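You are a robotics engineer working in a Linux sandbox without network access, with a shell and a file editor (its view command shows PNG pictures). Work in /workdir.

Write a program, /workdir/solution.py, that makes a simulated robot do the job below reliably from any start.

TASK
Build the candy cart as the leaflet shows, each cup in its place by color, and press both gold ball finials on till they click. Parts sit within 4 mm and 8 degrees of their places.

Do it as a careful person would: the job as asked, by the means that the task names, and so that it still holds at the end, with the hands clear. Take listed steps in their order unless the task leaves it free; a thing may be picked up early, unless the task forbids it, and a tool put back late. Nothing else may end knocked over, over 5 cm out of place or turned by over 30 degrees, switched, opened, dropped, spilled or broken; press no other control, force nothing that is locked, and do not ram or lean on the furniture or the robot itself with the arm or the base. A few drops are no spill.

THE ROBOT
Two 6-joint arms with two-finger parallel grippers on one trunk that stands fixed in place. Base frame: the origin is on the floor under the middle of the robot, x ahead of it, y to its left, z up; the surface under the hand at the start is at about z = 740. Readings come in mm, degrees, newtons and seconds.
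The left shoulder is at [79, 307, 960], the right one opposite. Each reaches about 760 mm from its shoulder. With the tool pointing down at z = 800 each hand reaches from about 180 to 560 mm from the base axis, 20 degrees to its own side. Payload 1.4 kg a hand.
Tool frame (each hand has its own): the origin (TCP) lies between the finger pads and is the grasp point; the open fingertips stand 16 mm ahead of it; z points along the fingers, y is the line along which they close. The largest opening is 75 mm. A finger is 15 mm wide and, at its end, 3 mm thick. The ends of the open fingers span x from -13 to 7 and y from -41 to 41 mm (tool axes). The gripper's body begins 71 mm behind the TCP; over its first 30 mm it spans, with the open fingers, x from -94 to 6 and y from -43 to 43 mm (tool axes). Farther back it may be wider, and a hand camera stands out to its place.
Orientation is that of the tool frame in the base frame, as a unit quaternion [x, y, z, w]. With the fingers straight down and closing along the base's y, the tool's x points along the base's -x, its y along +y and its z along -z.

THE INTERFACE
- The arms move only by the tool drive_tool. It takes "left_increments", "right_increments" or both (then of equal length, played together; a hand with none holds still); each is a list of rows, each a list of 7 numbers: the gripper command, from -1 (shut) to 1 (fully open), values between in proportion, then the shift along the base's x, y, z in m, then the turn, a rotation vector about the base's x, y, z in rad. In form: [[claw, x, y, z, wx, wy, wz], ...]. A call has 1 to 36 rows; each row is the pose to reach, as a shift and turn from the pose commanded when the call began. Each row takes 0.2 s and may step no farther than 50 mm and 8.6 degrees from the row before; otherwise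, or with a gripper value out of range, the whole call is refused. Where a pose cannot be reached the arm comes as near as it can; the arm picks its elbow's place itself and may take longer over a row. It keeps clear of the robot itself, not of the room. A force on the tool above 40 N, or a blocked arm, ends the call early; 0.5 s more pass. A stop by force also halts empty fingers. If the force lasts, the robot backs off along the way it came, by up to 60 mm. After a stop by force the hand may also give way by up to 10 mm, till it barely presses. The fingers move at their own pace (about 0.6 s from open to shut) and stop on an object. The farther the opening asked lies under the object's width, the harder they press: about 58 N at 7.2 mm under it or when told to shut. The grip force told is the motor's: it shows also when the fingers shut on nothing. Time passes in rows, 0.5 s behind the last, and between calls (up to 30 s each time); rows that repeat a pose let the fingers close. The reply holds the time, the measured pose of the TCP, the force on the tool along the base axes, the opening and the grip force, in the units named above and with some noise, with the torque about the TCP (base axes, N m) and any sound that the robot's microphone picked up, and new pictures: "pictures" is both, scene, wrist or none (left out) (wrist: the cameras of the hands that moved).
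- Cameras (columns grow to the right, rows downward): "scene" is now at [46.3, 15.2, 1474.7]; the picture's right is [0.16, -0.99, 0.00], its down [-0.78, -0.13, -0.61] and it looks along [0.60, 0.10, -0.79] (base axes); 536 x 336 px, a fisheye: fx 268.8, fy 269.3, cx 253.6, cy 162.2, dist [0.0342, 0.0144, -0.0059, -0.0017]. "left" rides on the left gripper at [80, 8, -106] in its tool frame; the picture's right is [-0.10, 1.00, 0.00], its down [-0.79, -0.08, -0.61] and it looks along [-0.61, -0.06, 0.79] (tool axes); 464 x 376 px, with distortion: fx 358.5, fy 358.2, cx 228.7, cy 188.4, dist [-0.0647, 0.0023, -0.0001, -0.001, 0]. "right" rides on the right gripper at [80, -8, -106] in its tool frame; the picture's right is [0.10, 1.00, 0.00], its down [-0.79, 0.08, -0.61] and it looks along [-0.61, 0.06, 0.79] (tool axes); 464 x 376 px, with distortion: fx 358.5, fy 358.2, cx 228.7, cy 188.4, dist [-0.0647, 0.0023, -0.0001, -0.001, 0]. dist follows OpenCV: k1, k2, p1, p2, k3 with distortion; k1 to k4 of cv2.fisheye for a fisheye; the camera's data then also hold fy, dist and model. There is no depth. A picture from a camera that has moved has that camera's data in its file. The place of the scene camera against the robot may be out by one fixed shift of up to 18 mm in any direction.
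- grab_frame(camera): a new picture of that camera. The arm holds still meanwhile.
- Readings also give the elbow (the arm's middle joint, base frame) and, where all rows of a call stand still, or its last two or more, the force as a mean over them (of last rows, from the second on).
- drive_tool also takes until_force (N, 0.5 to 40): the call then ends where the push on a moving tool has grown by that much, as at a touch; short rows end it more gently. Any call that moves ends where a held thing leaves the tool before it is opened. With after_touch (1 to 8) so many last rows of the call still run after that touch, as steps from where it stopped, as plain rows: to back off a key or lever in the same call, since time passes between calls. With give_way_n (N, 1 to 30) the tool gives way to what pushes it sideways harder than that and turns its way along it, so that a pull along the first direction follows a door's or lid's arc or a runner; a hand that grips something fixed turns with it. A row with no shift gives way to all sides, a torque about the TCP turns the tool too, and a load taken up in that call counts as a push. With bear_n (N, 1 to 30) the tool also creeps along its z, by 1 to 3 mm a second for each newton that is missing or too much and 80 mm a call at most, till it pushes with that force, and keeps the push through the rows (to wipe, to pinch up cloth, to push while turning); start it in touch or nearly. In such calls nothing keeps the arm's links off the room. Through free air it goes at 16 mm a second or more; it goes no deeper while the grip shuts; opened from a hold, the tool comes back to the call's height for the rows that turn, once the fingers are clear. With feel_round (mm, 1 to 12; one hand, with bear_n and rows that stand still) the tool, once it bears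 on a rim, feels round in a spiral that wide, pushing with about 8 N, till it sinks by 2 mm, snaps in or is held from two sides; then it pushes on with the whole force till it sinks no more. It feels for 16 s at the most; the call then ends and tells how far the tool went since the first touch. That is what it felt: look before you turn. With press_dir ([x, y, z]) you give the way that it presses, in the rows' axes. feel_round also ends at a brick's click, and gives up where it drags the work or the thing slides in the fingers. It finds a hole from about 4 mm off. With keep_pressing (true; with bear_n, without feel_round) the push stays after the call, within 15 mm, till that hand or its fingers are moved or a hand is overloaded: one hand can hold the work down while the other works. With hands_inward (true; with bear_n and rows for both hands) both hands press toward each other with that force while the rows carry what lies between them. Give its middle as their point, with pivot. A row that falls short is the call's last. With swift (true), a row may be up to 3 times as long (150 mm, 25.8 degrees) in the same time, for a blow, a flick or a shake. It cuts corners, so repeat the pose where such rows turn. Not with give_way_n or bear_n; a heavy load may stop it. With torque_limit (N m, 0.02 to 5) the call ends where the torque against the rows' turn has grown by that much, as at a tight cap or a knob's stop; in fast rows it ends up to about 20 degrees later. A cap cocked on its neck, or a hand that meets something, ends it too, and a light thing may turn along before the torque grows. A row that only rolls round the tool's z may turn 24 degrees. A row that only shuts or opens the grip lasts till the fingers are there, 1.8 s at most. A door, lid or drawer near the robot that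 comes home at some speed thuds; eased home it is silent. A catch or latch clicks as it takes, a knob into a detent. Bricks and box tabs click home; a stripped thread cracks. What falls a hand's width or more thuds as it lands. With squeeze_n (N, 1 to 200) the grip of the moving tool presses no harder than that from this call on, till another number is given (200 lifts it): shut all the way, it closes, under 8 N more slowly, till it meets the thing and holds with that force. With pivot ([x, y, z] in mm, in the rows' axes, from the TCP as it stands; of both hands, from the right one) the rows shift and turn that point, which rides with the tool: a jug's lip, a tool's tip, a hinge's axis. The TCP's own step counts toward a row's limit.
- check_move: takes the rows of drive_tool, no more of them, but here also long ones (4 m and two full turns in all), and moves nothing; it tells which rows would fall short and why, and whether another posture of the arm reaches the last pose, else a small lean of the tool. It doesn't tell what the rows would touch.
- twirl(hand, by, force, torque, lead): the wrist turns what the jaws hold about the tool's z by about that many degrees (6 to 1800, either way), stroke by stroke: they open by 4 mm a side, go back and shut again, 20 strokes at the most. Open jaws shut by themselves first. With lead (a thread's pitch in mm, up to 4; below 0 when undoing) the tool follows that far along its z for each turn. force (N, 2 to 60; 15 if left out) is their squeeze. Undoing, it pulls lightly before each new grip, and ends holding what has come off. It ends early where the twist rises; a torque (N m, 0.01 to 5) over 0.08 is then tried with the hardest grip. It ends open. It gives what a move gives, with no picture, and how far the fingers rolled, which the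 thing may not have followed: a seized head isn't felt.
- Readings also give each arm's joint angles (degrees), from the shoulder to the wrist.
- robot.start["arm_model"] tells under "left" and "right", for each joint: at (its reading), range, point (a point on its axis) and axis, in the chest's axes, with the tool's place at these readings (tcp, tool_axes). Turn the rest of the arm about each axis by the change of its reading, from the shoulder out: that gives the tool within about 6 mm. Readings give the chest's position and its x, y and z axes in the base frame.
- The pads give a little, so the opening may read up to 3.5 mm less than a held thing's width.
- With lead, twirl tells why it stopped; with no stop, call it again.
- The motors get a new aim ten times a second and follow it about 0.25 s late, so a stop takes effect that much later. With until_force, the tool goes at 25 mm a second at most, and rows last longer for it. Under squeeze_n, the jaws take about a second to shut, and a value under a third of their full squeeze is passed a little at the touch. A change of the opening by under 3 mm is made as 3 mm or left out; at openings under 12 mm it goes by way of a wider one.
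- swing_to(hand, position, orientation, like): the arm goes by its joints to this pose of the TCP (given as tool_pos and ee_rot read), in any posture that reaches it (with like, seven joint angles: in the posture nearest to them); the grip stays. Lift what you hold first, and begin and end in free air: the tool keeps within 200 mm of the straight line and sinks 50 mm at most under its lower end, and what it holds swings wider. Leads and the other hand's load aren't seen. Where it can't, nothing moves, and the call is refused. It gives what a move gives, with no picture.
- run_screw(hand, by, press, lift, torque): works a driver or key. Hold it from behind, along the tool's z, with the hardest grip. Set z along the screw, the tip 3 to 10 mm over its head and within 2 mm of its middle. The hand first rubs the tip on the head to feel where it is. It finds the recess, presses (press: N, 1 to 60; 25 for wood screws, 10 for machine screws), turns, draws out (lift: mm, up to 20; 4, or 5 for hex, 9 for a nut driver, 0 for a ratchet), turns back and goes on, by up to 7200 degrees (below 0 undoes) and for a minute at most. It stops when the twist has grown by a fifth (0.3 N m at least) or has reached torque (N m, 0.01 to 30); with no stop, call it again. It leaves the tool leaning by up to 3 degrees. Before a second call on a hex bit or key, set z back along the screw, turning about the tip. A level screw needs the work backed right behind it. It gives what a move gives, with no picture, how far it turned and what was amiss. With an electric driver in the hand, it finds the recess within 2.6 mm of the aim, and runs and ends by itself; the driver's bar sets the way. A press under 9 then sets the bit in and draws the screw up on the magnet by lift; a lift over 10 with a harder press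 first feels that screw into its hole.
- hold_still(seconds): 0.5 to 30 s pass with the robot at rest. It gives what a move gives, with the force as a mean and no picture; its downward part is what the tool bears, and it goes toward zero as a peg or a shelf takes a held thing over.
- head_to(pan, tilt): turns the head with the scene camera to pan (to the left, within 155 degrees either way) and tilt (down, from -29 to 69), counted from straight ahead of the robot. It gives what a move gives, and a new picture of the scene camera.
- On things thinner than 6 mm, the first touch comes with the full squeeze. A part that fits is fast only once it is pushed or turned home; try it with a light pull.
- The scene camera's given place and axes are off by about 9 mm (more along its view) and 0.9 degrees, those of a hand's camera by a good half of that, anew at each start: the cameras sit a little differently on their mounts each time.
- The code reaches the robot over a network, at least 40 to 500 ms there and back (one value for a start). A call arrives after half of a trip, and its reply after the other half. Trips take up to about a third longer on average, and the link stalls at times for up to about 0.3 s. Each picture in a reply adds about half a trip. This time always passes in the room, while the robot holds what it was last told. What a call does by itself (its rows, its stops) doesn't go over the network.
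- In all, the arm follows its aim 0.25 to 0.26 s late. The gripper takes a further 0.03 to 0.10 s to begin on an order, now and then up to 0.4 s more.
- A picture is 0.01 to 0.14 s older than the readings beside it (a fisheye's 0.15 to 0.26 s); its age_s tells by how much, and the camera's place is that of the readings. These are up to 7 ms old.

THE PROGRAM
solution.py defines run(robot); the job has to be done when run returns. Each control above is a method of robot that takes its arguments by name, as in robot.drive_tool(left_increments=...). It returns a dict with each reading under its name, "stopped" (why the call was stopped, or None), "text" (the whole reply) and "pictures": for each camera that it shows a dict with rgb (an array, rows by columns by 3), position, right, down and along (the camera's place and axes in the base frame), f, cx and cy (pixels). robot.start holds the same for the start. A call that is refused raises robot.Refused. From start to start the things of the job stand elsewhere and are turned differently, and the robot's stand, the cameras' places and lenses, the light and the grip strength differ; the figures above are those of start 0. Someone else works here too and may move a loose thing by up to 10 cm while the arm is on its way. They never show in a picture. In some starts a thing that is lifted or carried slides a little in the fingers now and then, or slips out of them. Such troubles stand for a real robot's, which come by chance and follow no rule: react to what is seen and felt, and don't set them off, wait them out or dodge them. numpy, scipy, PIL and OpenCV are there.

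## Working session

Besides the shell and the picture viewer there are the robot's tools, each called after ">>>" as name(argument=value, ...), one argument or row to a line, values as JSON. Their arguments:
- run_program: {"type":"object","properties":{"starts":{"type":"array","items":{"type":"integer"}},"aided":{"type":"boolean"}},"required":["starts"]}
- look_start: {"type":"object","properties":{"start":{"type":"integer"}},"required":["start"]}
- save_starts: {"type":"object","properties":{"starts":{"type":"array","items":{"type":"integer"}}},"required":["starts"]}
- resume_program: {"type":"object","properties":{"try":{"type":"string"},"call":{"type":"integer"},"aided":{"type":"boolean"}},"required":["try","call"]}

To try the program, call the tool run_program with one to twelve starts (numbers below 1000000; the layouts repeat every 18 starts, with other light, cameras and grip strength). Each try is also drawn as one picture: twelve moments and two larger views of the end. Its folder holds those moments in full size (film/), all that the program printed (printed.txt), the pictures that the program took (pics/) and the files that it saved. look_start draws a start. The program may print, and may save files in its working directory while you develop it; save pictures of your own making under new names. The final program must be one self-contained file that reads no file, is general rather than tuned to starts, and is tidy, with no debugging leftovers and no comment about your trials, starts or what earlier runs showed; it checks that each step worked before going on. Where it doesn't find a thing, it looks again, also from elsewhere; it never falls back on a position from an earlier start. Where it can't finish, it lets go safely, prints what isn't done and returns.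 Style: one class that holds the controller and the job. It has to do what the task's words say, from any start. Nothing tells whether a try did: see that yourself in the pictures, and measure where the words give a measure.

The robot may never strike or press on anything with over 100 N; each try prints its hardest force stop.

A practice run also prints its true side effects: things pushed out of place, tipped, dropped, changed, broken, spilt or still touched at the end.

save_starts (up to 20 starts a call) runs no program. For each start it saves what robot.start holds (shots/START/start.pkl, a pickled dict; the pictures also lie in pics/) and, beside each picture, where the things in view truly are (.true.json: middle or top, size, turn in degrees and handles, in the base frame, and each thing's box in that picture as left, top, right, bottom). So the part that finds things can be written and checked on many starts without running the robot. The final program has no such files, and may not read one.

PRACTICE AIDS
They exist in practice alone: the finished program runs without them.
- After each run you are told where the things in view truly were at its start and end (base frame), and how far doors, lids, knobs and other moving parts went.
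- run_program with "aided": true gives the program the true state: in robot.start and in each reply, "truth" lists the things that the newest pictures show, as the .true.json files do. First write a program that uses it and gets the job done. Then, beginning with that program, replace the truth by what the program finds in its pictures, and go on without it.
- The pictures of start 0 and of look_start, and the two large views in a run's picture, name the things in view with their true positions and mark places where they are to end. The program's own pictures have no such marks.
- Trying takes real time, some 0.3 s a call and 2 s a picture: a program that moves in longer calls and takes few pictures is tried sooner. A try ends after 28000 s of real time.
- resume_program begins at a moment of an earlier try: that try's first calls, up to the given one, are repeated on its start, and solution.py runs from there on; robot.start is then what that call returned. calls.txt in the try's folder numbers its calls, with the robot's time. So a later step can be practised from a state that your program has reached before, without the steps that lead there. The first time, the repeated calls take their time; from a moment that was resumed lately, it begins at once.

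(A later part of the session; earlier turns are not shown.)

```bash
cd /workdir; cat src/p3_vision.py
```

```text
# ---------------------------------------------------------------- fitting shapes to pictures
# A body is (mesh, frame), with the frame given in the camera's axes.

MAT = (84, 104, 87)


def make_view(picture):
    """A picture without its lens distortion, with the gradients that the edge fits need."""
    height, width = picture["rgb"].shape[:2]
    lens = np.array([[picture["f"], 0, picture["cx"]], [0, picture.get("fy", picture["f"]), picture["cy"]], [0, 0, 1.0]])
    dist = np.array(picture.get("dist", np.zeros(5)), float)
    fisheye = picture.get("model") == "fisheye"
    f = picture["f"] * (1.15 if fisheye else 1)
    size = (int(width * 1.6), int(height * 1.45)) if fisheye else (width + 16, height + 12)
    centre = np.array([picture["cx"] / width * size[0], picture["cy"] / height * size[1]])
    pinhole = np.array([[f, 0, centre[0]], [0, f, centre[1]], [0, 0, 1.0]])
    u, v = (cv2.fisheye if fisheye else cv2).initUndistortRectifyMap(lens, dist, np.eye(3), pinhole, size, cv2.CV_32FC1)
    image = cv2.remap(picture["rgb"].astype(np.float32), u, v, cv2.INTER_CUBIC, borderMode=cv2.BORDER_REPLICATE)
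    image = cv2.GaussianBlur(np.maximum(image, 0), (0, 0), 0.7)
    level = cv2.GaussianBlur(image.mean(2), (0, 0), 2.0)[..., None] + 20
    slopes = [cv2.Scharr(image, cv2.CV_32F, a, 1 - a) / 32 for a in (1, 0)]
    axes = Rotation.from_matrix(np.array([picture[k] for k in ("right", "down", "along")]).T).as_matrix()
    return SimpleNamespace(image=image, level=level, slopes=slopes, f=f, centre=centre, size=np.array(size),
                           valid=(u > 1) & (u < width - 2) & (v > 1) & (v < height - 2),
                           frame=pose(picture["position"], axes))


def project(view, points):
    return points[..., :2] / np.maximum(points[..., 2:], 1.0) * view.f + view.centre


def rays(view, pixels):
    flat = (np.asarray(pixels, float) - view.centre) / view.f
    return np.concatenate([flat, np.ones(flat.shape[:-1] + (1,))], -1)


def pick(image, pixels):
    """Values of an image between its pixels."""
    flat = pixels.reshape(len(pixels), -1, 2).astype(np.float32)
    values = cv2.remap(image, flat, None, cv2.INTER_LINEAR, borderMode=cv2.BORDER_REPLICATE)
    return values.reshape(pixels.shape[:-1] + (-1,))


def render(view, bodies, onto=None):
    """Draws bodies: for each pixel its nearness (1 / depth) and the face seen there (0 is the bare table)."""
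    if onto is None:
        onto = SimpleNamespace(near=np.zeros(view.valid.shape, np.float32), face=np.zeros(view.valid.shape, np.int32),
                               colours=np.array([MAT], float), patches=np.zeros(1, int))
    near, seen, colours, patches, firsts = onto.near.copy(), onto.face.copy(), [onto.colours], [onto.patches], []
    across, down = [((np.arange(n) - c) / view.f).astype(np.float32) for n, c in zip(view.size, view.centre)]
    for mesh, frame in bodies:
        first = sum(map(len, patches))
        firsts.append(first)
        points, normals = carry(frame, mesh.points), mesh.normals @ frame[:3, :3].T
        offsets = (normals * carry(frame, mesh.anchors)).sum(1)
        colours.append(mesh.colours * (0.48 + 0.52 * np.maximum(normals @ view.frame[2, :3], -0.2))[:, None])
        patches.append(mesh.patches + first)
        pixels = np.c_[project(view, points), points[:, 2]]
        low, high = [op.reduceat(pixels[mesh.corners], mesh.starts) for op in (np.minimum, np.maximum)]
        boxes = np.c_[np.maximum(low[:, :2], 0), np.minimum(high[:, :2] + 2, view.size)].astype(int)
        fine = np.round(np.clip(pixels[:, :2], -3e4, 3e4) * 16).astype(np.int32)
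        for k in np.flatnonzero((offsets < 0) & (low[:, 2] > 8) & (boxes[:, :2] < boxes[:, 2:]).all(1)):
            x0, y0, x1, y1 = boxes[k]
            mask = np.zeros((y1 - y0, x1 - x0), np.uint8)
            cv2.fillPoly(mask, [fine[loop] - (16 * x0, 16 * y0) for loop in mesh.loops[k]], 1, shift=4)
            a, b, c = (normals[k] / offsets[k]).tolist()
            nearness = np.minimum((a * across[x0:x1] + c) + b * down[y0:y1, None], 1 / low[k, 2])
            front = (nearness > near[y0:y1, x0:x1]) & mask.view(bool)
            near[y0:y1, x0:x1][front] = nearness[front]
            seen[y0:y1, x0:x1][front] = first + k
    return SimpleNamespace(near=near, face=seen, colours=np.vstack(colours), patches=np.concatenate(patches), firsts=firsts)


def tinted(colours):
    """Colours with their tint enlarged, since light and shade change it least."""
    grey = colours.mean(-1, keepdims=True)
    return grey + 2.5 * (colours - grey)


def visible_edges(view, bodies, drawn, spacing):
    """Points along the edges that the drawing shows, with their normals and the step in colour expected there."""
    found = []
    for (mesh, frame), first in zip(bodies, drawn.firsts):
        points = carry(frame, mesh.points)
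        front = ((mesh.normals @ frame[:3, :3].T) * carry(frame, mesh.anchors)).sum(1) < 0
        one, two = front[mesh.sides.T]
        edges = np.flatnonzero(np.where(mesh.smooth, one != two, one | two) & (points[mesh.ends, 2] > 8).all(1))
        a, b = points[mesh.ends[edges].T]
        runs = project(view, b) - project(view, a)
        lengths = np.minimum(norm(runs, axis=1), 900) + 1e-6
        marks = np.arange(spacing / 2, lengths.sum(), spacing)
        k = np.searchsorted(np.cumsum(lengths), marks)
        part = 1 - (np.cumsum(lengths)[k] - marks) / lengths[k]
        spots = a[k] + part[:, None] * (b - a)[k]
        normals = unit(runs[k, ::-1] * [1, -1])
        beside = np.round(project(view, spots) + np.array([-1.7, 1.7])[:, None, None] * normals).astype(int)
        u, v = np.clip(beside, 0, view.size - 1).transpose(2, 0, 1)
        faces = drawn.face[v, u]
        patches, own = drawn.patches[faces], mesh.patches[mesh.sides[edges[k]].T] + first
        mine = (patches == own[0]) | (patches == own[1])
        keep = (view.valid[v, u] & (drawn.near[v, u] * (spots[:, 2] - np.where(mine, 12, 3)) < 1)).all(0)
        keep &= (patches[0] != patches[1]) & mine.any(0)
        colours = drawn.colours[faces]
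        step = tinted(colours[1] - colours[0]) / (colours.mean((0, 2))[:, None] + 20)
        found.append([value[keep] for value in (spots, normals, step, edges[k], part)])
    spots, normals, step, edges, part = map(np.concatenate, zip(*found))
    return SimpleNamespace(spots=spots, normals=normals, step=step, edges=edges, part=part)


def edge_strength(view, edges, pixels):
    """How well the picture shows each edge at its row of pixels (0 to 1), and the size of the gradient there."""
    gx, gy = pick(view.slopes[0], pixels), pick(view.slopes[1], pixels)
    nx, ny = edges.normals.T[:, :, None, None]
    across, along = tinted(gx * nx + gy * ny), tinted(gy * nx - gx * ny)
    size = np.sqrt((across ** 2).sum(2)) + 1e-6
    contrast = size / pick(view.level, pixels)[..., 0]
    agreement = (across * unit(edges.step)[:, None]).sum(2) / size
    doubt = 0.1 + 0.6 * np.exp(-(edges.step ** 2).sum(1) / 0.25)[:, None]
    straight = size ** 2 / (size ** 2 + 2 * (along ** 2).sum(2))
    return contrast ** 2 / (contrast ** 2 + 0.006) * straight * (doubt + (1 - doubt) * np.clip(agreement + 0.3, 0, 1)), size


def edge_peaks(view, edges, reach):
    """The three likeliest places of each edge along its normal: offsets in pixels, and strengths."""
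    offsets = np.arange(-reach - 1, reach + 2.0)
    pixels = project(view, edges.spots)[:, None] + offsets[:, None] * edges.normals[:, None]
    strength, size = edge_strength(view, edges, pixels)
    before, here, after = size[:, :-2], size[:, 1:-1], size[:, 2:]
    strength = strength[:, 1:-1] * ((here >= before) & (here > after))
    places = offsets[1:-1] + np.clip((after - before) / (2 * np.maximum(2 * here - before - after, 1e-6)), -0.5, 0.5)
    best = np.argsort(-strength, axis=1)[:, :3]
    return np.take_along_axis(places, best, 1), np.take_along_axis(strength, best, 1)


def edge_jacobian(view, frame, local, normals):
    """How far each edge point moves along its normal for a step of the frame."""
    points = carry(frame, local)
    slope = np.c_[normals, -(normals * points[:, :2]).sum(1) / points[:, 2]] * (view.f / points[:, 2:])
    slope = slope @ frame[:3, :3]
    return np.c_[slope, np.cross(local, slope)]


def match_weights(misses, strengths, width):
    """Shares each edge among its peaks: the mean miss and how much it counts."""
    likely = strengths * np.exp(-0.5 * (misses / width) ** 2)
    total = likely.sum(1) + 1e-9
    return (likely * misses).sum(1) / total, total / (total + 0.25)


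def settle(view, edges, drawn_at, frame, guess, stiffness, reach):
    """Moves a frame till the edges, which were drawn at another frame, lie on the picture's."""
    local = carry(inv(drawn_at), edges.spots)
    edges = SimpleNamespace(spots=carry(frame, local), normals=edges.normals, step=edges.step)
    origin = project(view, edges.spots)
    places, strengths = edge_peaks(view, edges, reach)
    for width in np.geomspace(max(reach / 2, 1.2), 0.8, 4 + reach):
        now = ((project(view, carry(frame, local)) - origin) * edges.normals).sum(1)
        misses, weights = match_weights(places - now[:, None], strengths, width)
        jacobian = edge_jacobian(view, frame, local, edges.normals)
        weighted = jacobian.T * weights / (1.5 * width) ** 2
        information = weighted @ jacobian + stiffness
        frame = moved(frame, np.linalg.solve(information, weighted @ misses + stiffness @ step_between(frame, guess)))
    off = step_between(frame, guess)
    hits = (strengths * np.exp(-0.5 * (places - now[:, None]) ** 2)).max(1)
    return SimpleNamespace(frame=frame, cov=inv(information), score=hits.mean(), count=len(hits), strain=off @ stiffness @ off)


def best_shifts(view, edges, reach, count):
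    """The shifts in the picture at which the edges match best."""
    stride = 2 if reach > 8 else 1
    steps = np.arange(-(reach // stride), reach // stride + 1) * stride
    shifts = np.stack(np.meshgrid(steps, steps), -1).reshape(-1, 2)
    some = np.linspace(0, len(edges.spots) - 1, min(len(edges.spots), 130)).astype(int)
    few = SimpleNamespace(normals=edges.normals[some], step=edges.step[some])
    scores = edge_strength(view, few, project(view, edges.spots[some])[:, None] + shifts)[0].mean(0)
    table = cv2.GaussianBlur(scores.reshape(len(steps), -1), (0, 0), 0.7)
    peaks = np.flatnonzero(table == cv2.dilate(table, np.ones((5, 5))))
    return shifts[peaks[np.argsort(-table.ravel()[peaks])[:count]]]


def merit(result):
    return result.score - 0.004 * result.strain


def fit(view, parts, guess, cov, behind=None, search=0, start=None):
    """Fits rigid parts, each a (mesh, place), whose common frame is near `guess` with covariance `cov`.

    `behind` is a drawing of everything else; `search` is how many pixels the guess may be off.
    The result holds the frame, its covariance and a score: the share of the edges that were found.
    """
    stiffness = inv(cov)
    result = SimpleNamespace(frame=guess if start is None else start)
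    for k, reach in enumerate((12, 6, 4, 3)[0 if search > 15 else 1 if search else 2:]):
        frame = result.frame
        bodies = [(mesh, frame @ place) for mesh, place in parts]
        edges = visible_edges(view, bodies, render(view, bodies, behind), 3.0)
        if len(edges.spots) < 8:
            return SimpleNamespace(frame=guess, cov=cov, score=0.0, count=0, strain=0.0)
        starts = [frame]
        if search and not k:
            depth = np.median(edges.spots[:, 2])
            starts = [shift(*(s * depth / view.f)) @ frame for s in best_shifts(view, edges, int(search), 4)]
        result = max((settle(view, edges, frame, begin, guess, stiffness, reach) for begin in starts), key=merit)
    return result


# ---------------------------------------------------------------- searching the table by colour

WORKPLACE = np.array([(165, -580), (860, 580)])


def around(frame):
    """The part of the workplace in which to look for a thing that was last at this frame."""
    return np.clip(frame[:2, 3], WORKPLACE[0] + 170, WORKPLACE[1] - 170) + [[-170], [170]]


def balanced(view):
    """The logarithm of a picture that is balanced on the green mat."""
    logs = np.log(view.image + 10)
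    excess = np.where(view.valid, logs[..., 1] - np.maximum(logs[..., 0], logs[..., 2]), -1)
    green = excess >= min(0.06, np.percentile(excess, 97))
    return logs - np.float32(np.median(logs[green], 0) - np.log(np.add(MAT, 10)))


def likeness(tones, colour):
    """How much each pixel looks like a colour, or like its pixel in a drawing (0 to 1)."""
    wanted, third = np.log(np.float32(colour) + 10), np.full(3, 1 / 3, np.float32)
    miss, vivid = tones - wanted, wanted - np.log(np.float32(MAT) + 10)
    light, leeway = miss @ third, 0.012 + 0.25 * (vivid ** 2 @ third - (vivid @ third) ** 2)
    return np.exp((light ** 2 - miss ** 2 @ third) / leeway - light ** 2 / 0.4)


def make_sight(view, camera, drawn):
    """What a search needs of a picture: how well the known things explain each pixel, and up to what height they hide it."""
    tones, (width, height) = balanced(view), view.size
    light = tones.mean(2)
    usual = likeness(tones, MAT) * np.exp(100 * (cv2.blur(light, (5, 5)) ** 2 - cv2.blur(light ** 2, (5, 5))))
    known = cv2.dilate(drawn.near, np.ones((5, 5))) > 0
    for offset in ((0, 0), (2, 2), (2, -2), (-2, 2), (-2, -2)):
        usual[known] = np.maximum(usual[known], likeness(tones[known], drawn.colours[np.roll(drawn.face, offset, (0, 1))[known]]))
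    lines = rays(view, np.stack(np.meshgrid(range(width), range(height)), -1)) @ camera[:3, :3].T
    heights = np.where(drawn.near > 0, camera[2, 3] + lines[..., 2] / np.maximum(drawn.near, 1e-6), 0)
    return SimpleNamespace(tones=tones, usual=usual, heights=np.where(view.valid, cv2.dilate(heights, np.ones((5, 5))), np.inf),
                           ground=camera[:3, 3] + lines * (TABLE - camera[2, 3]) / np.minimum(lines[..., 2:], -1e-3),
                           lens=np.c_[np.diag([view.f, view.f, 0])[:, :2], [*view.centre, 1]] @ inv(camera)[:3],
                           eye=camera[:3, 3], f=view.f, drawn=drawn)


def table_outline(sight):
    """The part of the table that a picture shows, as rows (x, y, 1) that give a point's distance inside each edge."""
    grid = np.array([[5, 0, 100], [0, 5, -700], [0, 0, TABLE], [0, 0, 1.0]])
    green = np.float32((sight.tones[..., 1] - sight.tones[..., ::2].max(2) > 0.08) & (sight.heights < TABLE))
    green = cv2.warpPerspective(green, sight.lens @ grid, (160, 280), flags=cv2.WARP_INVERSE_MAP) > 0.5
    _, labels, sizes, _ = cv2.connectedComponentsWithStats(cv2.morphologyEx(np.uint8(green), cv2.MORPH_OPEN, np.ones((5, 5))))
    return -ConvexHull(np.argwhere((labels > 0) & (sizes[labels, 4] > 400))[:, ::-1] * 5 + grid[:2, 2]).equations


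def inland(table, points):
    """For each row of points, how far they keep inside the table's edges."""
    return (points[..., :2] @ table[:, :2].T + table[:, 2]).min((-2, -1))


def plan_view(bodies, cell):
    """A drawing of bodies from far above, with the point that each pixel shows."""
    view = SimpleNamespace(f=2e4 / cell, centre=np.array([110, 110]), size=np.array([221, 221]),
                           valid=np.ones((221, 221), bool), frame=shift(z=2e4) @ turn(X, 180))
    drawn = render(view, [(mesh, inv(view.frame) @ frame) for mesh, frame in bodies])
    v, u = np.mgrid[-110:111, -110:111]
    drawn.points = np.dstack([cell * u, -cell * v, 2e4 - 1 / np.maximum(drawn.near, 1e-9)])
    return drawn


def probes(bodies, radius):
    """Points that tell bodies from above, as (x, y, z, colour, inside): some on them, and some around them."""
    cell = max(radius / 50, 0.7)
    drawn = plan_view(bodies, cell)
    away, (rows, columns) = distance_transform_edt(drawn.face == 0, return_indices=True)
    found = []
    for inside, mask, count in ((True, away == 0, 60), (False, np.abs(away * cell - 6 - radius / 20) < cell, 30)):
        v, u = np.nonzero(mask)
        for k in np.random.default_rng(0).permutation(len(v))[:count]:
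            nearest = rows[v[k], u[k]], columns[v[k], u[k]]
            colour = tuple(np.round(drawn.colours[drawn.face[nearest]] / 12) * 12)
            found.append((*drawn.points[v[k], u[k], :2], 6 * round(drawn.points[nearest][2] / 6), colour, inside))
    return found


def sweep(sights, bodies, radius, period, area):
    """The likeliest places of bodies within an area, as (score, frame)."""
    cell = np.clip(radius / 14, 2.5, 8)
    border = int(2.2 * radius / cell) + 4
    inner = (np.ptp(area, axis=0) / cell).astype(int)
    corner, points = area[0] - border * cell, probes(bodies, radius)
    maps = {point[2:]: np.zeros((*(inner[::-1] + 2 * border), 2), np.float32) for point in points}
    for sight in sights:
        evidence = {colour: likeness(sight.tones, colour) - sight.usual for colour in {point[3] for point in points}}
        for (z, colour, inside), total in maps.items():
            plane = sight.lens @ [[cell, 0, corner[0]], [0, cell, corner[1]], [0, 0, z], [0, 0, 1]]
            clear = np.float32(sight.heights < z)
            total += cv2.warpPerspective(np.dstack([evidence[colour] * clear * (1 if inside else -1), clear]), plane,
                                         total.shape[1::-1], flags=cv2.WARP_INVERSE_MAP | cv2.INTER_LINEAR)
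    maps = {key: total[..., 0] / np.maximum(total[..., 1], min(len(sights), 1.6)) for key, total in maps.items()}
    yaws, scores = np.arange(0, period, np.clip(500 / radius, 4, 20)), []
    for yaw in yaws:
        parts = np.zeros((2, *inner[::-1]), np.float32)
        for point in points:
            u, v = np.round(turn(Z, yaw)[:2, :2] @ point[:2] / cell).astype(int) + border
            parts[int(point[4])] += maps[point[2:]][v:v + inner[1], u:u + inner[0]]
        scores.append(parts[1] / 90 + np.minimum(parts[0] / 90, parts[1] / 120))
    scores, places = np.array(scores), []
    for _ in range(6):
        k, v, u = np.unravel_index(scores.argmax(), scores.shape)
        places.append((scores[k, v, u], shift(*area[0] + cell * np.array([u, v])) @ turn(Z, yaws[k])))
        near = int(max(radius / 4, 14) / cell)
        scores[np.abs(wrap(yaws - yaws[k], period)) < 50, max(v - near, 0):v + near + 1, max(u - near, 0):u + near + 1] = -1
    return places




def skin(shape, random):
    """Points all over a thing, given from its middle and in random order, and the faces on which they lie."""
    points, faces = [], []
    for side in (turn(axis, angle) for axis, angle in ((X, 0), (X, 90), (X, 180), (X, 270), (Y, 90), (Y, 270))):
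        drawn = plan_view([(shape.mesh, side @ pose(-shape.middle))], shape.radius / 100)
        points.append(carry(inv(side), drawn.points[drawn.face > 0]))
        faces.append(drawn.face[drawn.face > 0] - 1)
    some = random.permutation(sum(map(len, faces)))[:400]
    return np.vstack(points)[some], np.concatenate(faces)[some]


def jolted(frames, mm, radians, random):
    """The frames, each shifted and turned at random by about so much."""
    steps = np.tile(np.eye(4), (len(frames), 1, 1))
    sizes = np.exp(random.normal(0, 0.7, (len(frames), 1)))
    steps[:, :3, 3] = random.normal(0, mm, (len(frames), 3)) * sizes
    steps[:, :3, :3] = Rotation.from_rotvec(random.normal(0, radians, (len(frames), 3)) * sizes).as_matrix()
    return frames @ steps


def tumble(sights, shape, area, table, random):
    """The likeliest places of a thing that may lie any way up and on anything, as (score, frame).
    Many frames are tried; the best of them then creep to where the thing covers most of its colours."""
    points, faces = skin(shape, random)
    colours, tints = np.unique(shape.mesh.colours[faces], axis=0, return_inverse=True)
    evidence = []
    for sight in sights:
        usual = np.maximum(sight.usual, 0.8 * likeness(sight.tones, 0.5 * sight.drawn.colours[sight.drawn.face]))
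        layers = np.dstack([likeness(sight.tones, shade * colour) - usual for colour in colours for shade in (0.45, 0.85)])
        evidence.append(np.where(inland(table, sight.ground[..., None, None, :]) > 8, layers, np.minimum(layers, 0)))

    def scores(frames, maps, count):
        spots, normals = carry_all(frames, points[:count]), shape.mesh.normals[faces[:count]] @ frames[:, :3, :3].transpose(0, 2, 1)
        layers = 2 * tints.ravel()[:count] + (normals[..., 2] > 0.35)
        total = -np.maximum(TABLE - 2 - spots[..., 2].min(1), 0) / 30
        for sight, image in zip(sights, maps):
            pixels = spots @ sight.lens[:, :3].T + sight.lens[:, 3]
            u, v = np.clip(pixels[..., :2] / np.maximum(pixels[..., 2:], 1), 0, np.array(image.shape[1::-1]) - 1).astype(int).transpose(2, 0, 1)
            facing = np.maximum(normals @ unit(sight.eye - frames[:, :3, 3])[..., None], 0)[..., 0]
            total += 4 * (facing * image[v, u, layers] * (spots[..., 2] > sight.heights[v, u] - 4)).mean(1) / len(sights)
        return total

    frames = np.tile(np.eye(4), (int(np.ptp(area, axis=0).prod() / 5), 1, 1))
    frames[:, :3, :3] = Rotation.from_quat(random.normal(size=(len(frames), 4))).as_matrix()
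    frames[:, :3, 3] = np.c_[random.uniform(*area, (len(frames), 2)), TABLE + 5 + random.exponential(35, len(frames))]
    for size, kept, count in ((0.2, 400, 40), (0.1, 200, 80), (0.04, 80, 160), (0.015, 30, 400)):
        blurs = [size * max(shape.radius, 30) * sight.f / norm(sight.eye - [*area.mean(0), TABLE]) for sight in sights]
        maps = [cv2.GaussianBlur(np.maximum(image, -0.0015 / size ** 2), (0, 0), max(blur / 2, 0.5))
                for image, blur in zip(evidence, blurs)]
        frames, crowds = frames[np.argsort(-scores(frames, maps, count))], collections.defaultdict(itertools.count)
        ranks = np.array([next(crowds[tuple(cell)]) for cell in frames[:, :2, 3] // 50])
        frames = frames[np.argsort(ranks > kept / 4, kind="stable")[:kept]]
        for _ in range(16):
            tries = np.concatenate([frames, jolted(np.tile(frames, (11, 1, 1)), size * max(shape.radius, 20) / 2, size * 1.5, random)])
            best = scores(tries, maps, count).reshape(12, -1).argmax(0)
            frames = tries.reshape(12, -1, 4, 4)[best, np.arange(kept)]
    return sorted(zip(scores(frames, maps, count), frames @ pose(-shape.middle)), key=lambda place: -place[0])[:10]
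```

```bash
cd /workdir; cat src/p4_kit.py src/p5_arm.py
```

```text
# ---------------------------------------------------------------- the kit

TABLE = 740.0
WOOD, BURNT, DOWEL, GOLD = (205, 177, 126), (64, 53, 42), (210, 150, 95), (200, 163, 65)
WHITE, PINK, MDF, TAB, DARK = (225, 218, 200), (205, 125, 140), (148, 130, 102), (100, 80, 62), (60, 60, 58)
ROSE, SNOW = (222, 140, 168), (222, 217, 210)
SAME = np.eye(4)
FACING_Y = turn(X, 90)
ACROSS = turn(Z, 90)
FACING_X = ACROSS @ FACING_Y
DOWN = turn(Y, 180)
HALF_TURNS = np.array([SAME, turn(Z, 180)])
YAWS = np.array([turn(Z, angle) for angle in range(0, 360, 15)])
SPINS = np.array([turn(Y, angle) @ flip for angle in range(0, 360, 15) for flip in HALF_TURNS])


def block(length, width, low, high, x=0.0, y=0.0, corner=0.0, frame=SAME):
    """A box with rounded upright edges that stands for part of a thing when clearances are checked."""
    return frame @ shift(x, y, (low + high) / 2), [length / 2 - corner, width / 2 - corner, (high - low) / 2, corner, 0]


def drum(radius, low, high, x=0.0, y=0.0, frame=SAME):
    return block(2 * radius, 2 * radius, low, high, x, y, radius, frame)


def pinches(point, width, tilts=range(-30, 56, 10), frame=SAME, cost=0.0, pad=8.0, sink=0.0):
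    """Grips that close along y with the pads on a point; a tilt above zero lowers the camera's side."""
    return [SimpleNamespace(frame=frame @ pose(point) @ turn(Y, -tilt) @ DOWN @ shift(z=-pad), width=width,
                            cost=cost + abs(tilt - 10) / 100, sink=sink) for tilt in tilts]


def all_round(points, width, step=30):
    """Makeshift grips on these points from all sides."""
    return [grip for point in points for grip in pinches(point, width, range(-180, 180, step), cost=6)]


def nips(x, y, depth, width, angle=0):
    """Fingertip grips on the edges of a plate that lies flat. They sink till the tips touch, `depth` under its middle."""
    return [grip for yaw in (angle, angle + 180)
            for grip in pinches((0, 0, 0), width, (-15, 0, 15, 30), FACING_Y @ shift(x, y, -depth) @ turn(Z, yaw), 10, 18, 2.5)]


def kind(faces, blocks, grips=(), turns=HALF_TURNS, rests=(SAME,), spares=(), squeeze=200, rough=0.1, flat=1, tips=180, needs=0.3):
    """A kind of thing: `turns` leave it unchanged, `rests` are the ways in which it may lie on the table, its shape is
    known to within `rough`, and it `needs` that share of its edges in a picture to count as seen.
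    It has a twin, `awkward`, that may also be held by the spare grips."""
    mesh = solid(faces)
    a, b = mesh.points[mesh.ends.T]
    along = np.vstack([a + part * (b - a) for part in np.linspace(0, 1, 9)])
    cell = max(4.0, np.ptp(along, axis=0).max() / 14)
    hull = along[np.unique(np.round(along / [cell, cell, cell / 2]), axis=0, return_index=True)[1]]
    middle = (along.min(0) + along.max(0)) / 2
    for grip in [*grips, *spares]:
        x, y, z = carry(inv(grip.frame), along).T
        grip.depth = 15 - z[(x < 8) & (x > -25) & (np.abs(y) < grip.width / 2 + 8)].min(initial=13)
    shape = SimpleNamespace(mesh=mesh, blocks=blocks, hull=hull, middle=middle, radius=norm(along - middle, axis=1).max(),
                            grips=grips, turns=turns, squeeze=squeeze, rough=rough, flat=flat, tips=tips, needs=needs,
                            shows=1 - np.abs(unit(turn_vector(turns[2]))) if len(turns) > 2 else 1,
                            rests=[shift(z=TABLE - carry(rest, along)[:, 2].min()) @ rest for rest in rests])
    shape.awkward = copy.copy(shape)
    shape.awkward.grips = [*grips, *spares]
    return shape


def plate(outline, thickness, colour, rim=None, holes=(), frame=FACING_Y):
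    return placed(frame, prism(outline, -thickness / 2, thickness / 2, colour, rim, holes))


def tab(width, depth, thickness, x=0.0):
    return plate(mirrored([(width / 2 - 1.3, -depth), (width / 2, 1.3 - depth), (width / 2, -0.05)]) + [x, 0], thickness, TAB)


def make_deck():
    recesses = [ring(18.6, x) for x in (-54, 0, 54)]
    slots = [oblong(20.2, 6, x, y) for x in (-48, 48) for y in (-39, 39)] + [oblong(6, 28.3, x) for x in (-95, 95)]
    faces = prism(oblong(214.3, 96.3, corner=4.8), -11.8, 0, WOOD, BURNT, recesses + slots)
    faces += [([at_height(recess, -5.7)], WOOD) for recess in recesses]
    faces += prism(oblong(13.6, 96, 30), -29.4, -11.9, WOOD)
    axle = shift(30, 0, -19.3) @ FACING_Y
    faces += placed(axle, lathe([(0, -82.2), (4.9, -82.2), (5.9, -81.2), (5.9, -48), (5.9, 48), (5.9, 81.2), (4.9, 82.2), (0, 82.2)], DOWEL))
    blocks = [block(214, 96, -12, -9), drum(6, -82, 82, frame=axle), block(14, 96, -30, -12, 30)]
    leg = [(-44, -66), (-32, -66), (-24, -32), (24, -32), (32, -66), (44, -66), (40, -11.8), (-40, -11.8)]
    hook = [(-153, 0), (-130, -8), (-107.2, -12), (-107.2, 0), (-128, 4.1), (-130, 22.2), (-133, 22.2), (-135.5, 17.2),
            (-135.5, 7.1), (-146.5, 7.1), (-146.5, 17.2), (-149, 22.2), (-152.2, 22.2)]
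    for side in (-1, 1):
        faces += plate(leg, 6, WOOD, BURNT, frame=shift(87 * side) @ FACING_X)
        faces += plate(hook, 6, WOOD, BURNT, frame=shift(y=33 * side) @ FACING_Y)
        faces.append(([at_height(ring(2.45, 30, 73 * side, 16), -13.3)], (40, 25, 15)))
        blocks += [block(6, 88, -66, -12, 87 * side), block(25, 6, -8, 22, -140.5, 33 * side), block(22, 6, -12, 3, -118, 33 * side),
                   block(214, 29, -9, 0, 0, 33.5 * side), block(34, 38, -9, 0, 90 * side)]
    grips = [grip for x in (-27, 27) for yaw in (-90, 90) for grip in pinches((0, 0, 3.2), 17, range(0, 51, 10), shift(x) @ turn(Z, yaw))]
    return kind(faces, blocks, grips, SAME[None], tips=12, needs=0.38)


def make_wheel():
    windows = [np.vstack([ring(36.9, count=6, start=a + 3.5, end=a + 41.5), ring(13.1, count=2, start=a + 35, end=a + 10)])
               for a in range(0, 360, 45)]
    hub = lathe([(6.2, -7.6), (6.6, -8), (11, -8), (11, 8), (6.6, 8), (6.2, 7.6), (6.2, -7.6)], WHITE)
    faces = plate(ring(45, count=64), 5.9, PINK, BURNT, windows + [ring(9)]) + placed(FACING_Y, hub)
    spares = nips(0, 0, -3, 22) + pinches((0, 0, 37), 6, (-45, -12, 12, 45), cost=1)
    wheel = kind(faces, [drum(45, -3, 3, frame=FACING_Y), drum(11, -8, 8, frame=FACING_Y)],
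                 pinches((0, 0, 37), 6, (-25, 0, 25)), SPINS, [FACING_Y], spares)
    wheel.awkward.turns = SPINS[np.arange(len(SPINS)) % 6 < 2]
    return wheel


def make_pin():
    faces = lathe([(0, 0), (2.25, 0), (2.25, 10.8), (2.8, 10.85), (6.35, 14.1), (6.35, 25.2), (5.5, 27.5), (4, 29), (0, 29)], GOLD, 20)
    grips = pinches((1, 0, 20.5), 12.7) + pinches((1, 0, 24), 12.7, (-15, -10, -5, 0, 5), cost=0.5)
    grips += pinches((0, 0, 19.5), 12.7, (-90, -55, -48, 55, 65, 90, 105), cost=1, pad=12)
    return kind(faces, [drum(2.3, 0, 12), drum(6.4, 13, 29)], grips, YAWS, [SAME, FACING_Y, DOWN], all_round([(0, 0, 20)], 12.7, 20))


def make_handle():
    knob = lathe([(4.8, 37.5), (5.8, 37.5), (9, 40.5), (9, 48.5), (6, 51.5), (0, 51.5)], GOLD, 20)
    faces = placed(FACING_Y, knob + placed(DOWN, knob) + lathe([(4.75, -37.5), (4.75, 37.5)], DOWEL, 20))
    blocks = [drum(r, low, high, frame=FACING_Y) for r, low, high in ((4.8, -38, 38), (9, 38, 51.5), (9, -51.5, -38))]
    spares = [grip for x in (-20, 20) for grip in pinches((x, 0, 1), 9.6, frame=ACROSS, cost=4)]
    return kind(faces, blocks, pinches((0, 0, 1), 9.6, frame=ACROSS), SPINS, spares=spares)


def make_cup(colour, candy):
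    faces = lathe([(0, 0), (16.6, 0), (21.7, 34), (20, 29)], colour, 32) + lathe([(19.98, 29), (0, 29)], candy, 32)
    return kind(faces, [drum(19, 0, 17), drum(22, 17, 35)], pinches((0, 0, 27), 44), YAWS,
                spares=all_round([(0, 0, 8)], 37.5, 20) + all_round([(0, 0, 25)], 43, 20), squeeze=9, rough=0.5, flat=0, tips=15)


def make_rail():
    scallops = [ring(7, 14 * k, 17.3, 9, 0, 180)[:9 if k == -5 else 8] for k in range(5, -6, -1)]
    holes = [ring(2.2, 14 * k, 15.1, 12) for k in range(-5, 6)]
    faces = plate(np.vstack([[(-77, 0), (77, 0)], *scallops]), 5.9, WHITE, BURNT, holes)
    faces += tab(20, 10.8, 5.6, -48) + tab(20, 10.8, 5.6, 48)
    grips = [grip for x in (-21, -7, 7, 21) for grip in pinches((x, 0, 13), 6, cost=abs(x) / 50)]
    spares = [grip for x in (-70, -21, 21, 70) for grip in nips(x, 12.1, 3, 24.3) + all_round([(0.9 * x, 0, 11)], 6)]
    return kind(faces, [block(154, 6, 0, 24), block(116, 6, -11, 0)], grips, rests=[FACING_Y], spares=spares)


def make_upright():
    widths = (22, 22, 21.6, 19.4, 16.4, 13.9, 13, 14, 16.5, 19.5, 21.6, 22, 22)
    star = np.where(np.arange(10)[:, None] % 2, 3.9, 8) * ring(1, count=10, start=90, end=414) + [0, 92]
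    faces = plate(mirrored(np.c_[widths, np.linspace(0, 112.1, 13)]), 6, WHITE, BURNT, [star]) + tab(28, 10.6, 5.7)
    faces += lathe([(2.85, 112.15), (2.85, 127.7), (2.1, 128.5), (0, 128.5)], DOWEL, 16)
    blocks = [block(44, 6, -11, 35), block(32, 6, 35, 77), block(44, 6, 77, 112), drum(3, 112, 129)]
    grips = pinches((0, 0, 74), 6) + pinches((0, 0, 100), 6, cost=0.2) + pinches((0, 0, 104), 44, frame=ACROSS, cost=0.2)
    spares = nips(0, 8, 3, 44, 90) + nips(0, 56, 3, 27, 90) + nips(0, 104, 3, 44, 90) + all_round([(0, 0, z) for z in (14, 56, 100)], 6)
    return kind(faces, blocks, grips, rests=[FACING_Y], spares=spares)


def make_canopy():
    faces = prism(oblong(234, 100), 0, 5.7, SNOW, BURNT, [ring(3.4, x, 0, 16) for x in (-95, 95)])[1:]
    for k in range(-6, 7):
        colour, holes = SNOW if k % 2 else ROSE, [ring(3.4, 19 * k, 0, 16)[::-1]] * (abs(k) == 5)
        faces.append(([at_height(outline, 5.7) for outline in [oblong(18, 100, 18 * k)] + holes], colour))
        flap = np.vstack([ring(8.98, 18 * k, -8.3, 7, 180, 360), [(18 * k + 8.98, -0.03), (18 * k - 8.98, -0.03)]])
        for y in (-49, 49):
            faces += plate(flap, 2, colour, frame=shift(y=y) @ FACING_Y)
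    faces += prism(oblong(64, 22, corner=3), 5.75, 21.8, SNOW, None, [oblong(22.5, 4.6)])
    faces.append(([at_height(oblong(22.55, 4.65), 20.8)], (90, 90, 85)))
    blocks = [block(234, 100, 0, 6), block(64, 22, 6, 22), block(234, 2, -17, 0, 0, -49), block(234, 2, -17, 0, 0, 49)]
    grips = [grip for x in (-16, -8, 0, 8) for grip in pinches((x, 0, 16.5), 22, range(-20, 51, 10), cost=abs(x) / 10)]
    grips += pinches((0, 0, 16), 64, range(-20, 51, 10), ACROSS, 0.5)
    spares = [grip for x in (-18, 18) for y in (-49, 49) for grip in pinches((x, y, -9), 2, range(140, 221, 20), cost=10)]
    return kind(faces, blocks, grips, spares=spares, needs=0.45)


def make_ball():
    faces = lathe([(3.2, 8), (3.2, 0), (7.25, 0), (9.2, 2), (10.5, 4.5), (11.2, 7.5), (11.45, 11), (11.05, 14.5), (9.85, 17.5),
                   (7.7, 20), (4.3, 22), (0, 22)], GOLD)
    return kind(faces, [drum(11.5, 5, 16), drum(9, 0, 22)], pinches((0, 0, 11), 23), YAWS,
                spares=all_round([(0, 0, 11)], 23, 15), flat=0)


def make_board():
    outline = mirrored([(15.8, 0), (16.5, 1.7), (21.2, 2.3), (25.2, 5.5), (27.4, 9.1), (27.9, 12.5), (26.9, 17.2), (25.4, 23),
                        (26.6, 26.9), (30, 29.8), (26.7, 32.5), (25.5, 36.5), (26.6, 41.5), (27.9, 46.9), (27.2, 51.6),
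                        (24.5, 55), (20.9, 57.3), (16.5, 57.7), (11.8, 56.4), (7.7, 55.3), (3.8, 55.8), (0, 59.7)])
    return kind(plate(outline, 4, DARK, TAB) + tab(22, 9.5, 3.8), [block(58, 4, 0, 59), block(22, 4, -10, 0)],
                pinches((0, 0, 30), 4, range(-40, 61, 10)), rests=[FACING_Y],
                spares=nips(0, 12.5, 2, 55.8, 90) + nips(0, 47, 2, 55.8, 90) + all_round([(-14, 0, 14), (14, 0, 14), (0, 0, 44)], 4))


def make_cradle():
    faces = prism(oblong(28, 66), 0, 1, MDF)
    for y in (-29, 29):
        faces += plate(mirrored([(11, 1.05), (11, 20), (5.8, 20), (5.8, 16.3)]), 7.4, MDF, frame=shift(y=y) @ FACING_Y)
    return kind(faces, [block(28, 68, 0, 2), block(22, 8, 0, 20, 0, -29), block(22, 8, 0, 20, 0, 29)], rough=1.5)


def make_stand():
    holes = [ring(2.7, -60.5, 0, 12), ring(2.7, -105, 0, 12), oblong(22.5, 4.6)]
    return kind(prism(oblong(172, 44.5, -42.6, 0, 3), -18, 0, MDF, BURNT, holes), [block(172, 45, -18, 0, -42.6)], turns=SAME[None], rough=0.5)


def make_rack():
    return kind(prism(oblong(249, 210, 104.5, 0, 3), -18, 0, MDF, BURNT), [block(249, 210, -18, 0, 104.5)], turns=SAME[None], rough=0.5)


def make_leaflet():
    sheet = turn(Y, 30) @ shift(z=153.5) @ FACING_X
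    return kind(plate(oblong(429, 307), 1, (280, 275, 260), frame=sheet), [block(435, 312, -3, 60, frame=sheet), block(100, 435, 0, 190, 150)],
                turns=SAME[None], rough=6)


def make_beam():
    """The beam on which the arms are mounted."""
    faces = [face for y in range(-385, 386, 110) for face in prism(oblong(110, 109.9, 108, y), 795, 861, DARK)]
    return kind(faces, [block(300, 880, 790, 862, 14)])


KINDS = {"deck": make_deck(), "wheel": make_wheel(), "pin": make_pin(), "handle": make_handle(),
         "teal": make_cup((50, 125, 117), (180, 182, 174)), "orange": make_cup((190, 113, 44), (165, 140, 55)),
         "purple": make_cup((105, 72, 135), (165, 115, 133)), "rail": make_rail(), "upright": make_upright(),
         "canopy": make_canopy(), "ball": make_ball(), "board": make_board(), "cradle": make_cradle(),
         "stand": make_stand(), "rack": make_rack(), "leaflet": make_leaflet(), "beam": make_beam()}


def seat(frame, depth, way=Z, base="deck", span=20, play=0.4, length=X):
    """Where a part belongs on its base. It goes in against `way`, for `depth` mm; it has to be lined up
    to within `play`, as far as `span` from its middle along its `length`."""
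    return SimpleNamespace(frame=frame, depth=depth, way=way, base=base, out=way * (depth + 10), span=span, play=play, length=length)


LEAFLET = {"wheel": [seat(shift(30, 57 * side, -19.3), 33, side * Y, play=0.7) for side in (-1, 1)],
           "pin": [seat(shift(30, 73 * side, -25.4), 11.3) for side in (-1, 1)],
           "handle": [seat(shift(-141, 0, 11.9), 15, span=35, play=0.7, length=Y)],
           **{cup: [seat(shift(x, 0, -5.7), 6, play=0.7)] for cup, x in (("teal", -54), ("orange", 0), ("purple", 54))},
           "rail": [seat(shift(y=39 * side), 11, span=55) for side in (-1, 1)],
           "upright": [seat(shift(95 * side) @ ACROSS, 11) for side in (-1, 1)],
           "canopy": [seat(shift(z=112.1), 16.4, span=95, play=0.6)],
           "ball": [seat(shift(95 * side, 0, 5.7), 11, base="canopy") for side in (-1, 1)],
           "board": [seat(shift(z=21.8), 10, base="canopy")]}
PIN_HOLES = [seat(shift(x, 0, -11), 11, base="stand") for x in (-60.5, -105)]
NAMES = {part: [part] if len(seats) == 1 else [part + " 1", part + " 2"] for part, seats in LEAFLET.items()}
SWAY = {"upright 1": spread(0.1, (0.5, 0.2, 0.1)), "upright 2": spread(0.1, (0.5, 0.2, 0.1)), "canopy": spread((1.5, 0.6, 0.2), 0.4)}
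ROOM = {"pin": (0, 0, 8), "ball": (0, 0, 14), "teal": (0, 0, 24), "orange": (0, 0, 24), "purple": (0, 0, 24), "handle": (9, 50, 2)}
PACKED = {**{f"wheel {k + 1}": ("rack", shift(0, y, 33) @ ACROSS) for k, y in enumerate((-52, 52))},
          **{f"rail {k + 1}": ("rack", shift(x) @ ACROSS) for k, x in enumerate((60, 120))},
          **{f"upright {k + 1}": ("rack", shift(185, y) @ ACROSS) for k, y in enumerate((-45, 45))},
          "board": ("stand", SAME), "handle": ("cradle", shift(z=21))}


def finger_sections(opening):
    """Cross-sections of one finger in the tool's axes, from its root to its tip."""
    sizes = ((-59.5, -66, 8.2, 4, 24.4), (-47.6, -58.9, 5.8, 3, 22.6), (-21.4, -38.2, 6.2, 1.5, 11.3),
             (-8.7, -26.3, 5.2, 0.6, 7.4), (14.1, -6.8, 6.3, 0.1, 2.8), (15.3, -5.1, 1.3, 0.15, 1.2))
    return np.array([[(back, inner, z), (front, inner, z), (front, outer, z), (back, 0.6 * outer + 0.4 * inner, z)]
                     for z, back, front, inner, outer in sizes]) + [0, opening / 2, 0]


def make_finger(side):
    sections, faces = (finger_sections(0) * [1, side, 1])[:, ::side], []
    for a, b in zip(sections, sections[1:]):
        for k in range(4):
            faces += [([np.array([a[k - 1], a[k], b[k]])], DARK), ([np.array([a[k - 1], b[k], b[k - 1]])], DARK)]
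    mesh = solid(faces + [([sections[0][::-1]], DARK), ([sections[-1]], DARK)])
    mesh.smooth[:], mesh.patches[:] = True, 0
    return mesh


FINGERS = {side: make_finger(side) for side in (-1, 1)}
GRIPPER = SimpleNamespace(middle=np.array([0, 0, -15.0]), radius=50, rough=0.5, needs=0.7)
SLIDER = (8, 0, -53)
# ---------------------------------------------------------------- the arms

HANDS = ("left", "right")
OTHER = {"left": "right", "right": "left"}
JOINTS = [0, 1, 3, 4, 5, 6]
FAR, HOVER = 60.0, 10.0
STIFFNESS = np.array([80, 80, 80, 12, 12, 12]) * 1000.0


def read_tool(reply, hand):
    return pose(reply[hand + "_tool_pos"], Rotation.from_quat(reply[hand + "_ee_rot"]).as_matrix())


def chain(mounts, postures):
    """The frames of the six links and of the tool, for each row of joint angles."""
    frames, frame = [], SAME
    for mount, angles in zip(mounts, np.radians(np.atleast_2d(postures)).T):
        spin = np.tile(SAME, (len(angles), 1, 1))
        spin[:, 0, 0] = spin[:, 1, 1] = np.cos(angles)
        spin[:, 1, 0], spin[:, 0, 1] = np.sin(angles), -np.sin(angles)
        frame = frame @ mount @ spin
        frames.append(frame)
    return np.stack(frames + [frame @ mounts[6]], 1)


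def bends(arm, tools):
    """The six angles by which an arm of the drawn size is bent when its tool is at these frames."""
    wrist = tools[:, :3, :3] @ arm.wrist + tools[:, :3, 3] - arm.foot
    swing = np.arctan2(wrist[:, 1], wrist[:, 0])
    outward = np.c_[np.cos(swing), np.sin(swing), np.zeros(len(swing))]
    across, along = tools[:, :3, 0], tools[:, :3, 2]
    pitch = np.arctan2((along * outward).sum(1), -along[:, 2])
    side = np.arcsin(np.clip(outward[:, 0] * along[:, 1] - outward[:, 1] * along[:, 0], -1, 1))
    inward = -np.cos(pitch)[:, None] * outward - np.sin(pitch)[:, None] * Z
    roll = np.arctan2((across * np.cross(along, inward)).sum(1), (across * inward).sum(1))
    offset, upper, fore, link = arm.lengths
    out, up = norm(wrist[:, :2], axis=1) - offset - link * np.sin(pitch), wrist[:, 2] + link * np.cos(pitch)
    span = np.hypot(out, up)
    elbow = np.arccos(np.clip((upper ** 2 + fore ** 2 - span ** 2) / (2 * upper * fore), -1, 1))
    shoulder = np.arctan2(up, out) + np.arccos(np.clip((upper ** 2 + span ** 2 - fore ** 2) / (2 * upper * span), -1, 1))
    return np.degrees(np.c_[swing, shoulder, elbow, pitch - shoulder - elbow, side, roll])


def solve(arm, mounts, tools):
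    """Joint angles for these tool frames, and how many degrees they keep from the joints' ends (below 0: out of reach)."""
    aims = tools = np.reshape(tools, (-1, 4, 4))
    middle = arm.limits.mean(1)
    for _ in range(4):
        postures = wrap(arm.start + arm.signs * (bends(arm, aims) - arm.bent) - middle) + middle
        miss = inv(chain(mounts, postures)[:, 6]) @ tools
        aims = aims @ miss
    room = np.minimum(postures - arm.limits[:, 0], arm.limits[:, 1] - postures).min(1)
    return postures, np.where(norm(miss[:, :3, 3], axis=1) < 1, room, -99)


def make_arm(start, hand):
    """An arm's chain of mounts, and balls that enclose it as (link, place on the link, radius)."""
    model, chest = start["arm_model"][hand], pose(start["chest position"], np.transpose(start["chest axes"]))
    posture, points = np.array(model["at"])[JOINTS], carry(chest, model["point"])[JOINTS]
    axes = unit(np.array(model["axis"])[JOINTS] @ chest[:3, :3].T)
    tool = chest @ pose(model["tcp"], Rotation.from_matrix(np.transpose(model["tool_axes"])).as_matrix())
    links = [pose(point) @ aligning(Z, axis) for point, axis in zip(points, axes)]
    mounts = [inv(a) @ b @ turn(Z, -angle) for a, b, angle in zip([SAME] + links, links + [tool], [*posture, 0])]
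    _, shoulder, elbow, knuckle, motor, housing = points
    wrist, foot = housing + axes[5] * (axes[5] @ (motor - housing)), np.r_[points[0, :2], shoulder[2]]
    arm = SimpleNamespace(mounts=mounts, start=posture, limits=np.array(model["range"])[JOINTS], foot=foot,
                          wrist=carry(inv(tool), wrist), lengths=norm(np.diff([foot, shoulder, elbow, knuckle, wrist], axis=0), axis=1))
    arm.bent = bends(arm, tool[None])[0]
    arm.signs = np.sign(np.diag(wrap(bends(arm, chain(mounts, posture + np.eye(6))[:, 6]) - arm.bent)))
    rise = np.cross(unit(knuckle - elbow), axes[2])
    balls = [(1, shoulder + part * (elbow - shoulder), 46) for part in np.linspace(0, 1, 6)]
    balls += [(2, elbow + part * (knuckle - elbow) + 60 * (1 - part) * rise, 46) for part in np.linspace(0, 1, 7)]
    balls += [(3, wrist + 1.3 * (motor - wrist), 42), (3, (knuckle + motor) / 2, 42), (3, wrist, 40)]
    arm.balls = [(link, carry(inv(links[link]), point), radius) for link, point, radius in balls]
    return arm


@functools.cache
def gripper_balls(opening):
    """Balls that enclose the gripper and its camera, with points over the fingers: their places and their radii."""
    balls = [(x, y, -80, 22) for x in (-76, -44, -12) for y in (-32, 0, 32)]
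    balls += [(x, side * (opening / 2 + 10), -68, 17) for x in (-78, -55, -32, -9) for side in (-1, 1)]
    balls += [(-44, 0, -135, 36), (-44, 0, -108, 36), (5, 0, -128, 14), (30, 0, -124, 14), (55, 0, -120, 15), (86, 0, -114, 27)]
    sections = finger_sections(opening)[::-1]
    for z in (15.3, 14, 10, 5, 0, -6, -12, -19, -27, -36, -46, -58):
        corners = np.array([[np.interp(-z, -sections[:, 0, 2], values) for values in corner.T] for corner in sections.transpose(1, 0, 2)])
        count = int(np.ceil((corners[1, 0] - corners[0, 0]) / 9)) + 1
        points = np.vstack([np.linspace(corners[2], corners[3], count), np.linspace(corners[0], corners[1], count)[::2]])
        balls += [(x, side * y, z, 0) for x, y, z in points for side in (-1, 1)]
    return np.array(balls)[:, :3], np.array(balls)[:, 3]


def grip_stations(shape, frame, out):
    """Tool frames by grip and turn for a thing at a frame: on it, drawn back from it, and with it moved by `out`."""
    tools = frame @ shape.turns[None] @ np.array([grip.frame for grip in shape.grips])[:, None]
    backs = np.array([[shift(z=-part * (grip.depth + HOVER)) for part in (0, 0.35, 1)] for grip in shape.grips])
    lifts = np.array([pose(part * out) for part in (0.5, 1)])
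    return np.concatenate([tools[:, :, None] @ backs[:, None], lifts @ tools[:, :, None]], 2)


def penalty(margin):
    """The cost of keeping only so many mm or degrees from a limit."""
    return np.where(margin > 1, 4 / np.maximum(margin, 1), np.inf)


def softness(mounts, postures):
    """The cost of pressing down in these postures, by how far the arm gives for each newton."""
    frames = chain(mounts, postures)
    levers = np.cross(frames[:, :6, :3, 2], frames[:, 6:, :3, 3] - frames[:, :6, :3, 3])[..., 2]
    return 2 * np.maximum((levers ** 2 / STIFFNESS).sum(1) - 4.5, 0)


def crowding(shape, frame, stations, blocks, play, wanted=True):
    """The cost of how near the gripper, opened by `play`, comes to blocks at the stations of each grip and turn."""
    costs, own = np.full(stations.shape[:2], np.inf), [(frame @ place, size) for place, size in shape.blocks]
    for width in {grip.width for grip in shape.grips}:
        chosen = np.isinf(costs) & wanted & np.array([grip.width == width for grip in shape.grips])[:, None]
        places, radii = gripper_balls(round(min(width + play, 75)))
        points = carry_all(stations[chosen].reshape(-1, 4, 4), places)
        touching = clearance(points, radii, own).reshape(-1, 5)[:, :3].min(1) < 1
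        costs[chosen] = penalty(clearance(points, radii, blocks).reshape(-1, 5).min(1) * ~touching)
    return costs


def clearance(points, radii, blocks):
    """For each row of balls, the least distance to any block (FAR at the most)."""
    flat, sizes = points.reshape(-1, 3), np.broadcast_to(radii, points.shape[:2]).ravel()
    least, low, high = np.full(len(flat), FAR), flat.T - sizes - FAR / 2, flat.T + sizes + FAR / 2
    lowest, highest = low.min(1, initial=1e9), high.max(1, initial=-1e9)
    for frame, (a, b, c, corner, puff) in blocks:
        extent = np.abs(frame[:3, :3]) @ [a + corner, b + corner, c] + puff
        first, last = frame[:3, 3] - extent, frame[:3, 3] + extent
        if (first < highest).all() and (last > lowest).all():
            near = np.flatnonzero((low[2] < last[2]) & (high[1] > first[1]) & (low[1] < last[1]))
            near = near[(high[0, near] > first[0]) & (low[0, near] < last[0])]
            x, y, z = (np.abs((flat[near] - frame[:3, 3]) @ frame[:3, :3]) - [a, b, c]).T
            side = np.hypot(np.maximum(x, 0), np.maximum(y, 0)) + np.minimum(np.maximum(x, y), 0) - corner
            distance = np.hypot(np.maximum(side, 0), np.maximum(z, 0)) + np.minimum(np.maximum(side, z), 0)
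            least[near] = np.minimum(least[near], distance - puff - sizes[near])
    return least.reshape(points.shape[:2]).min(1)
```

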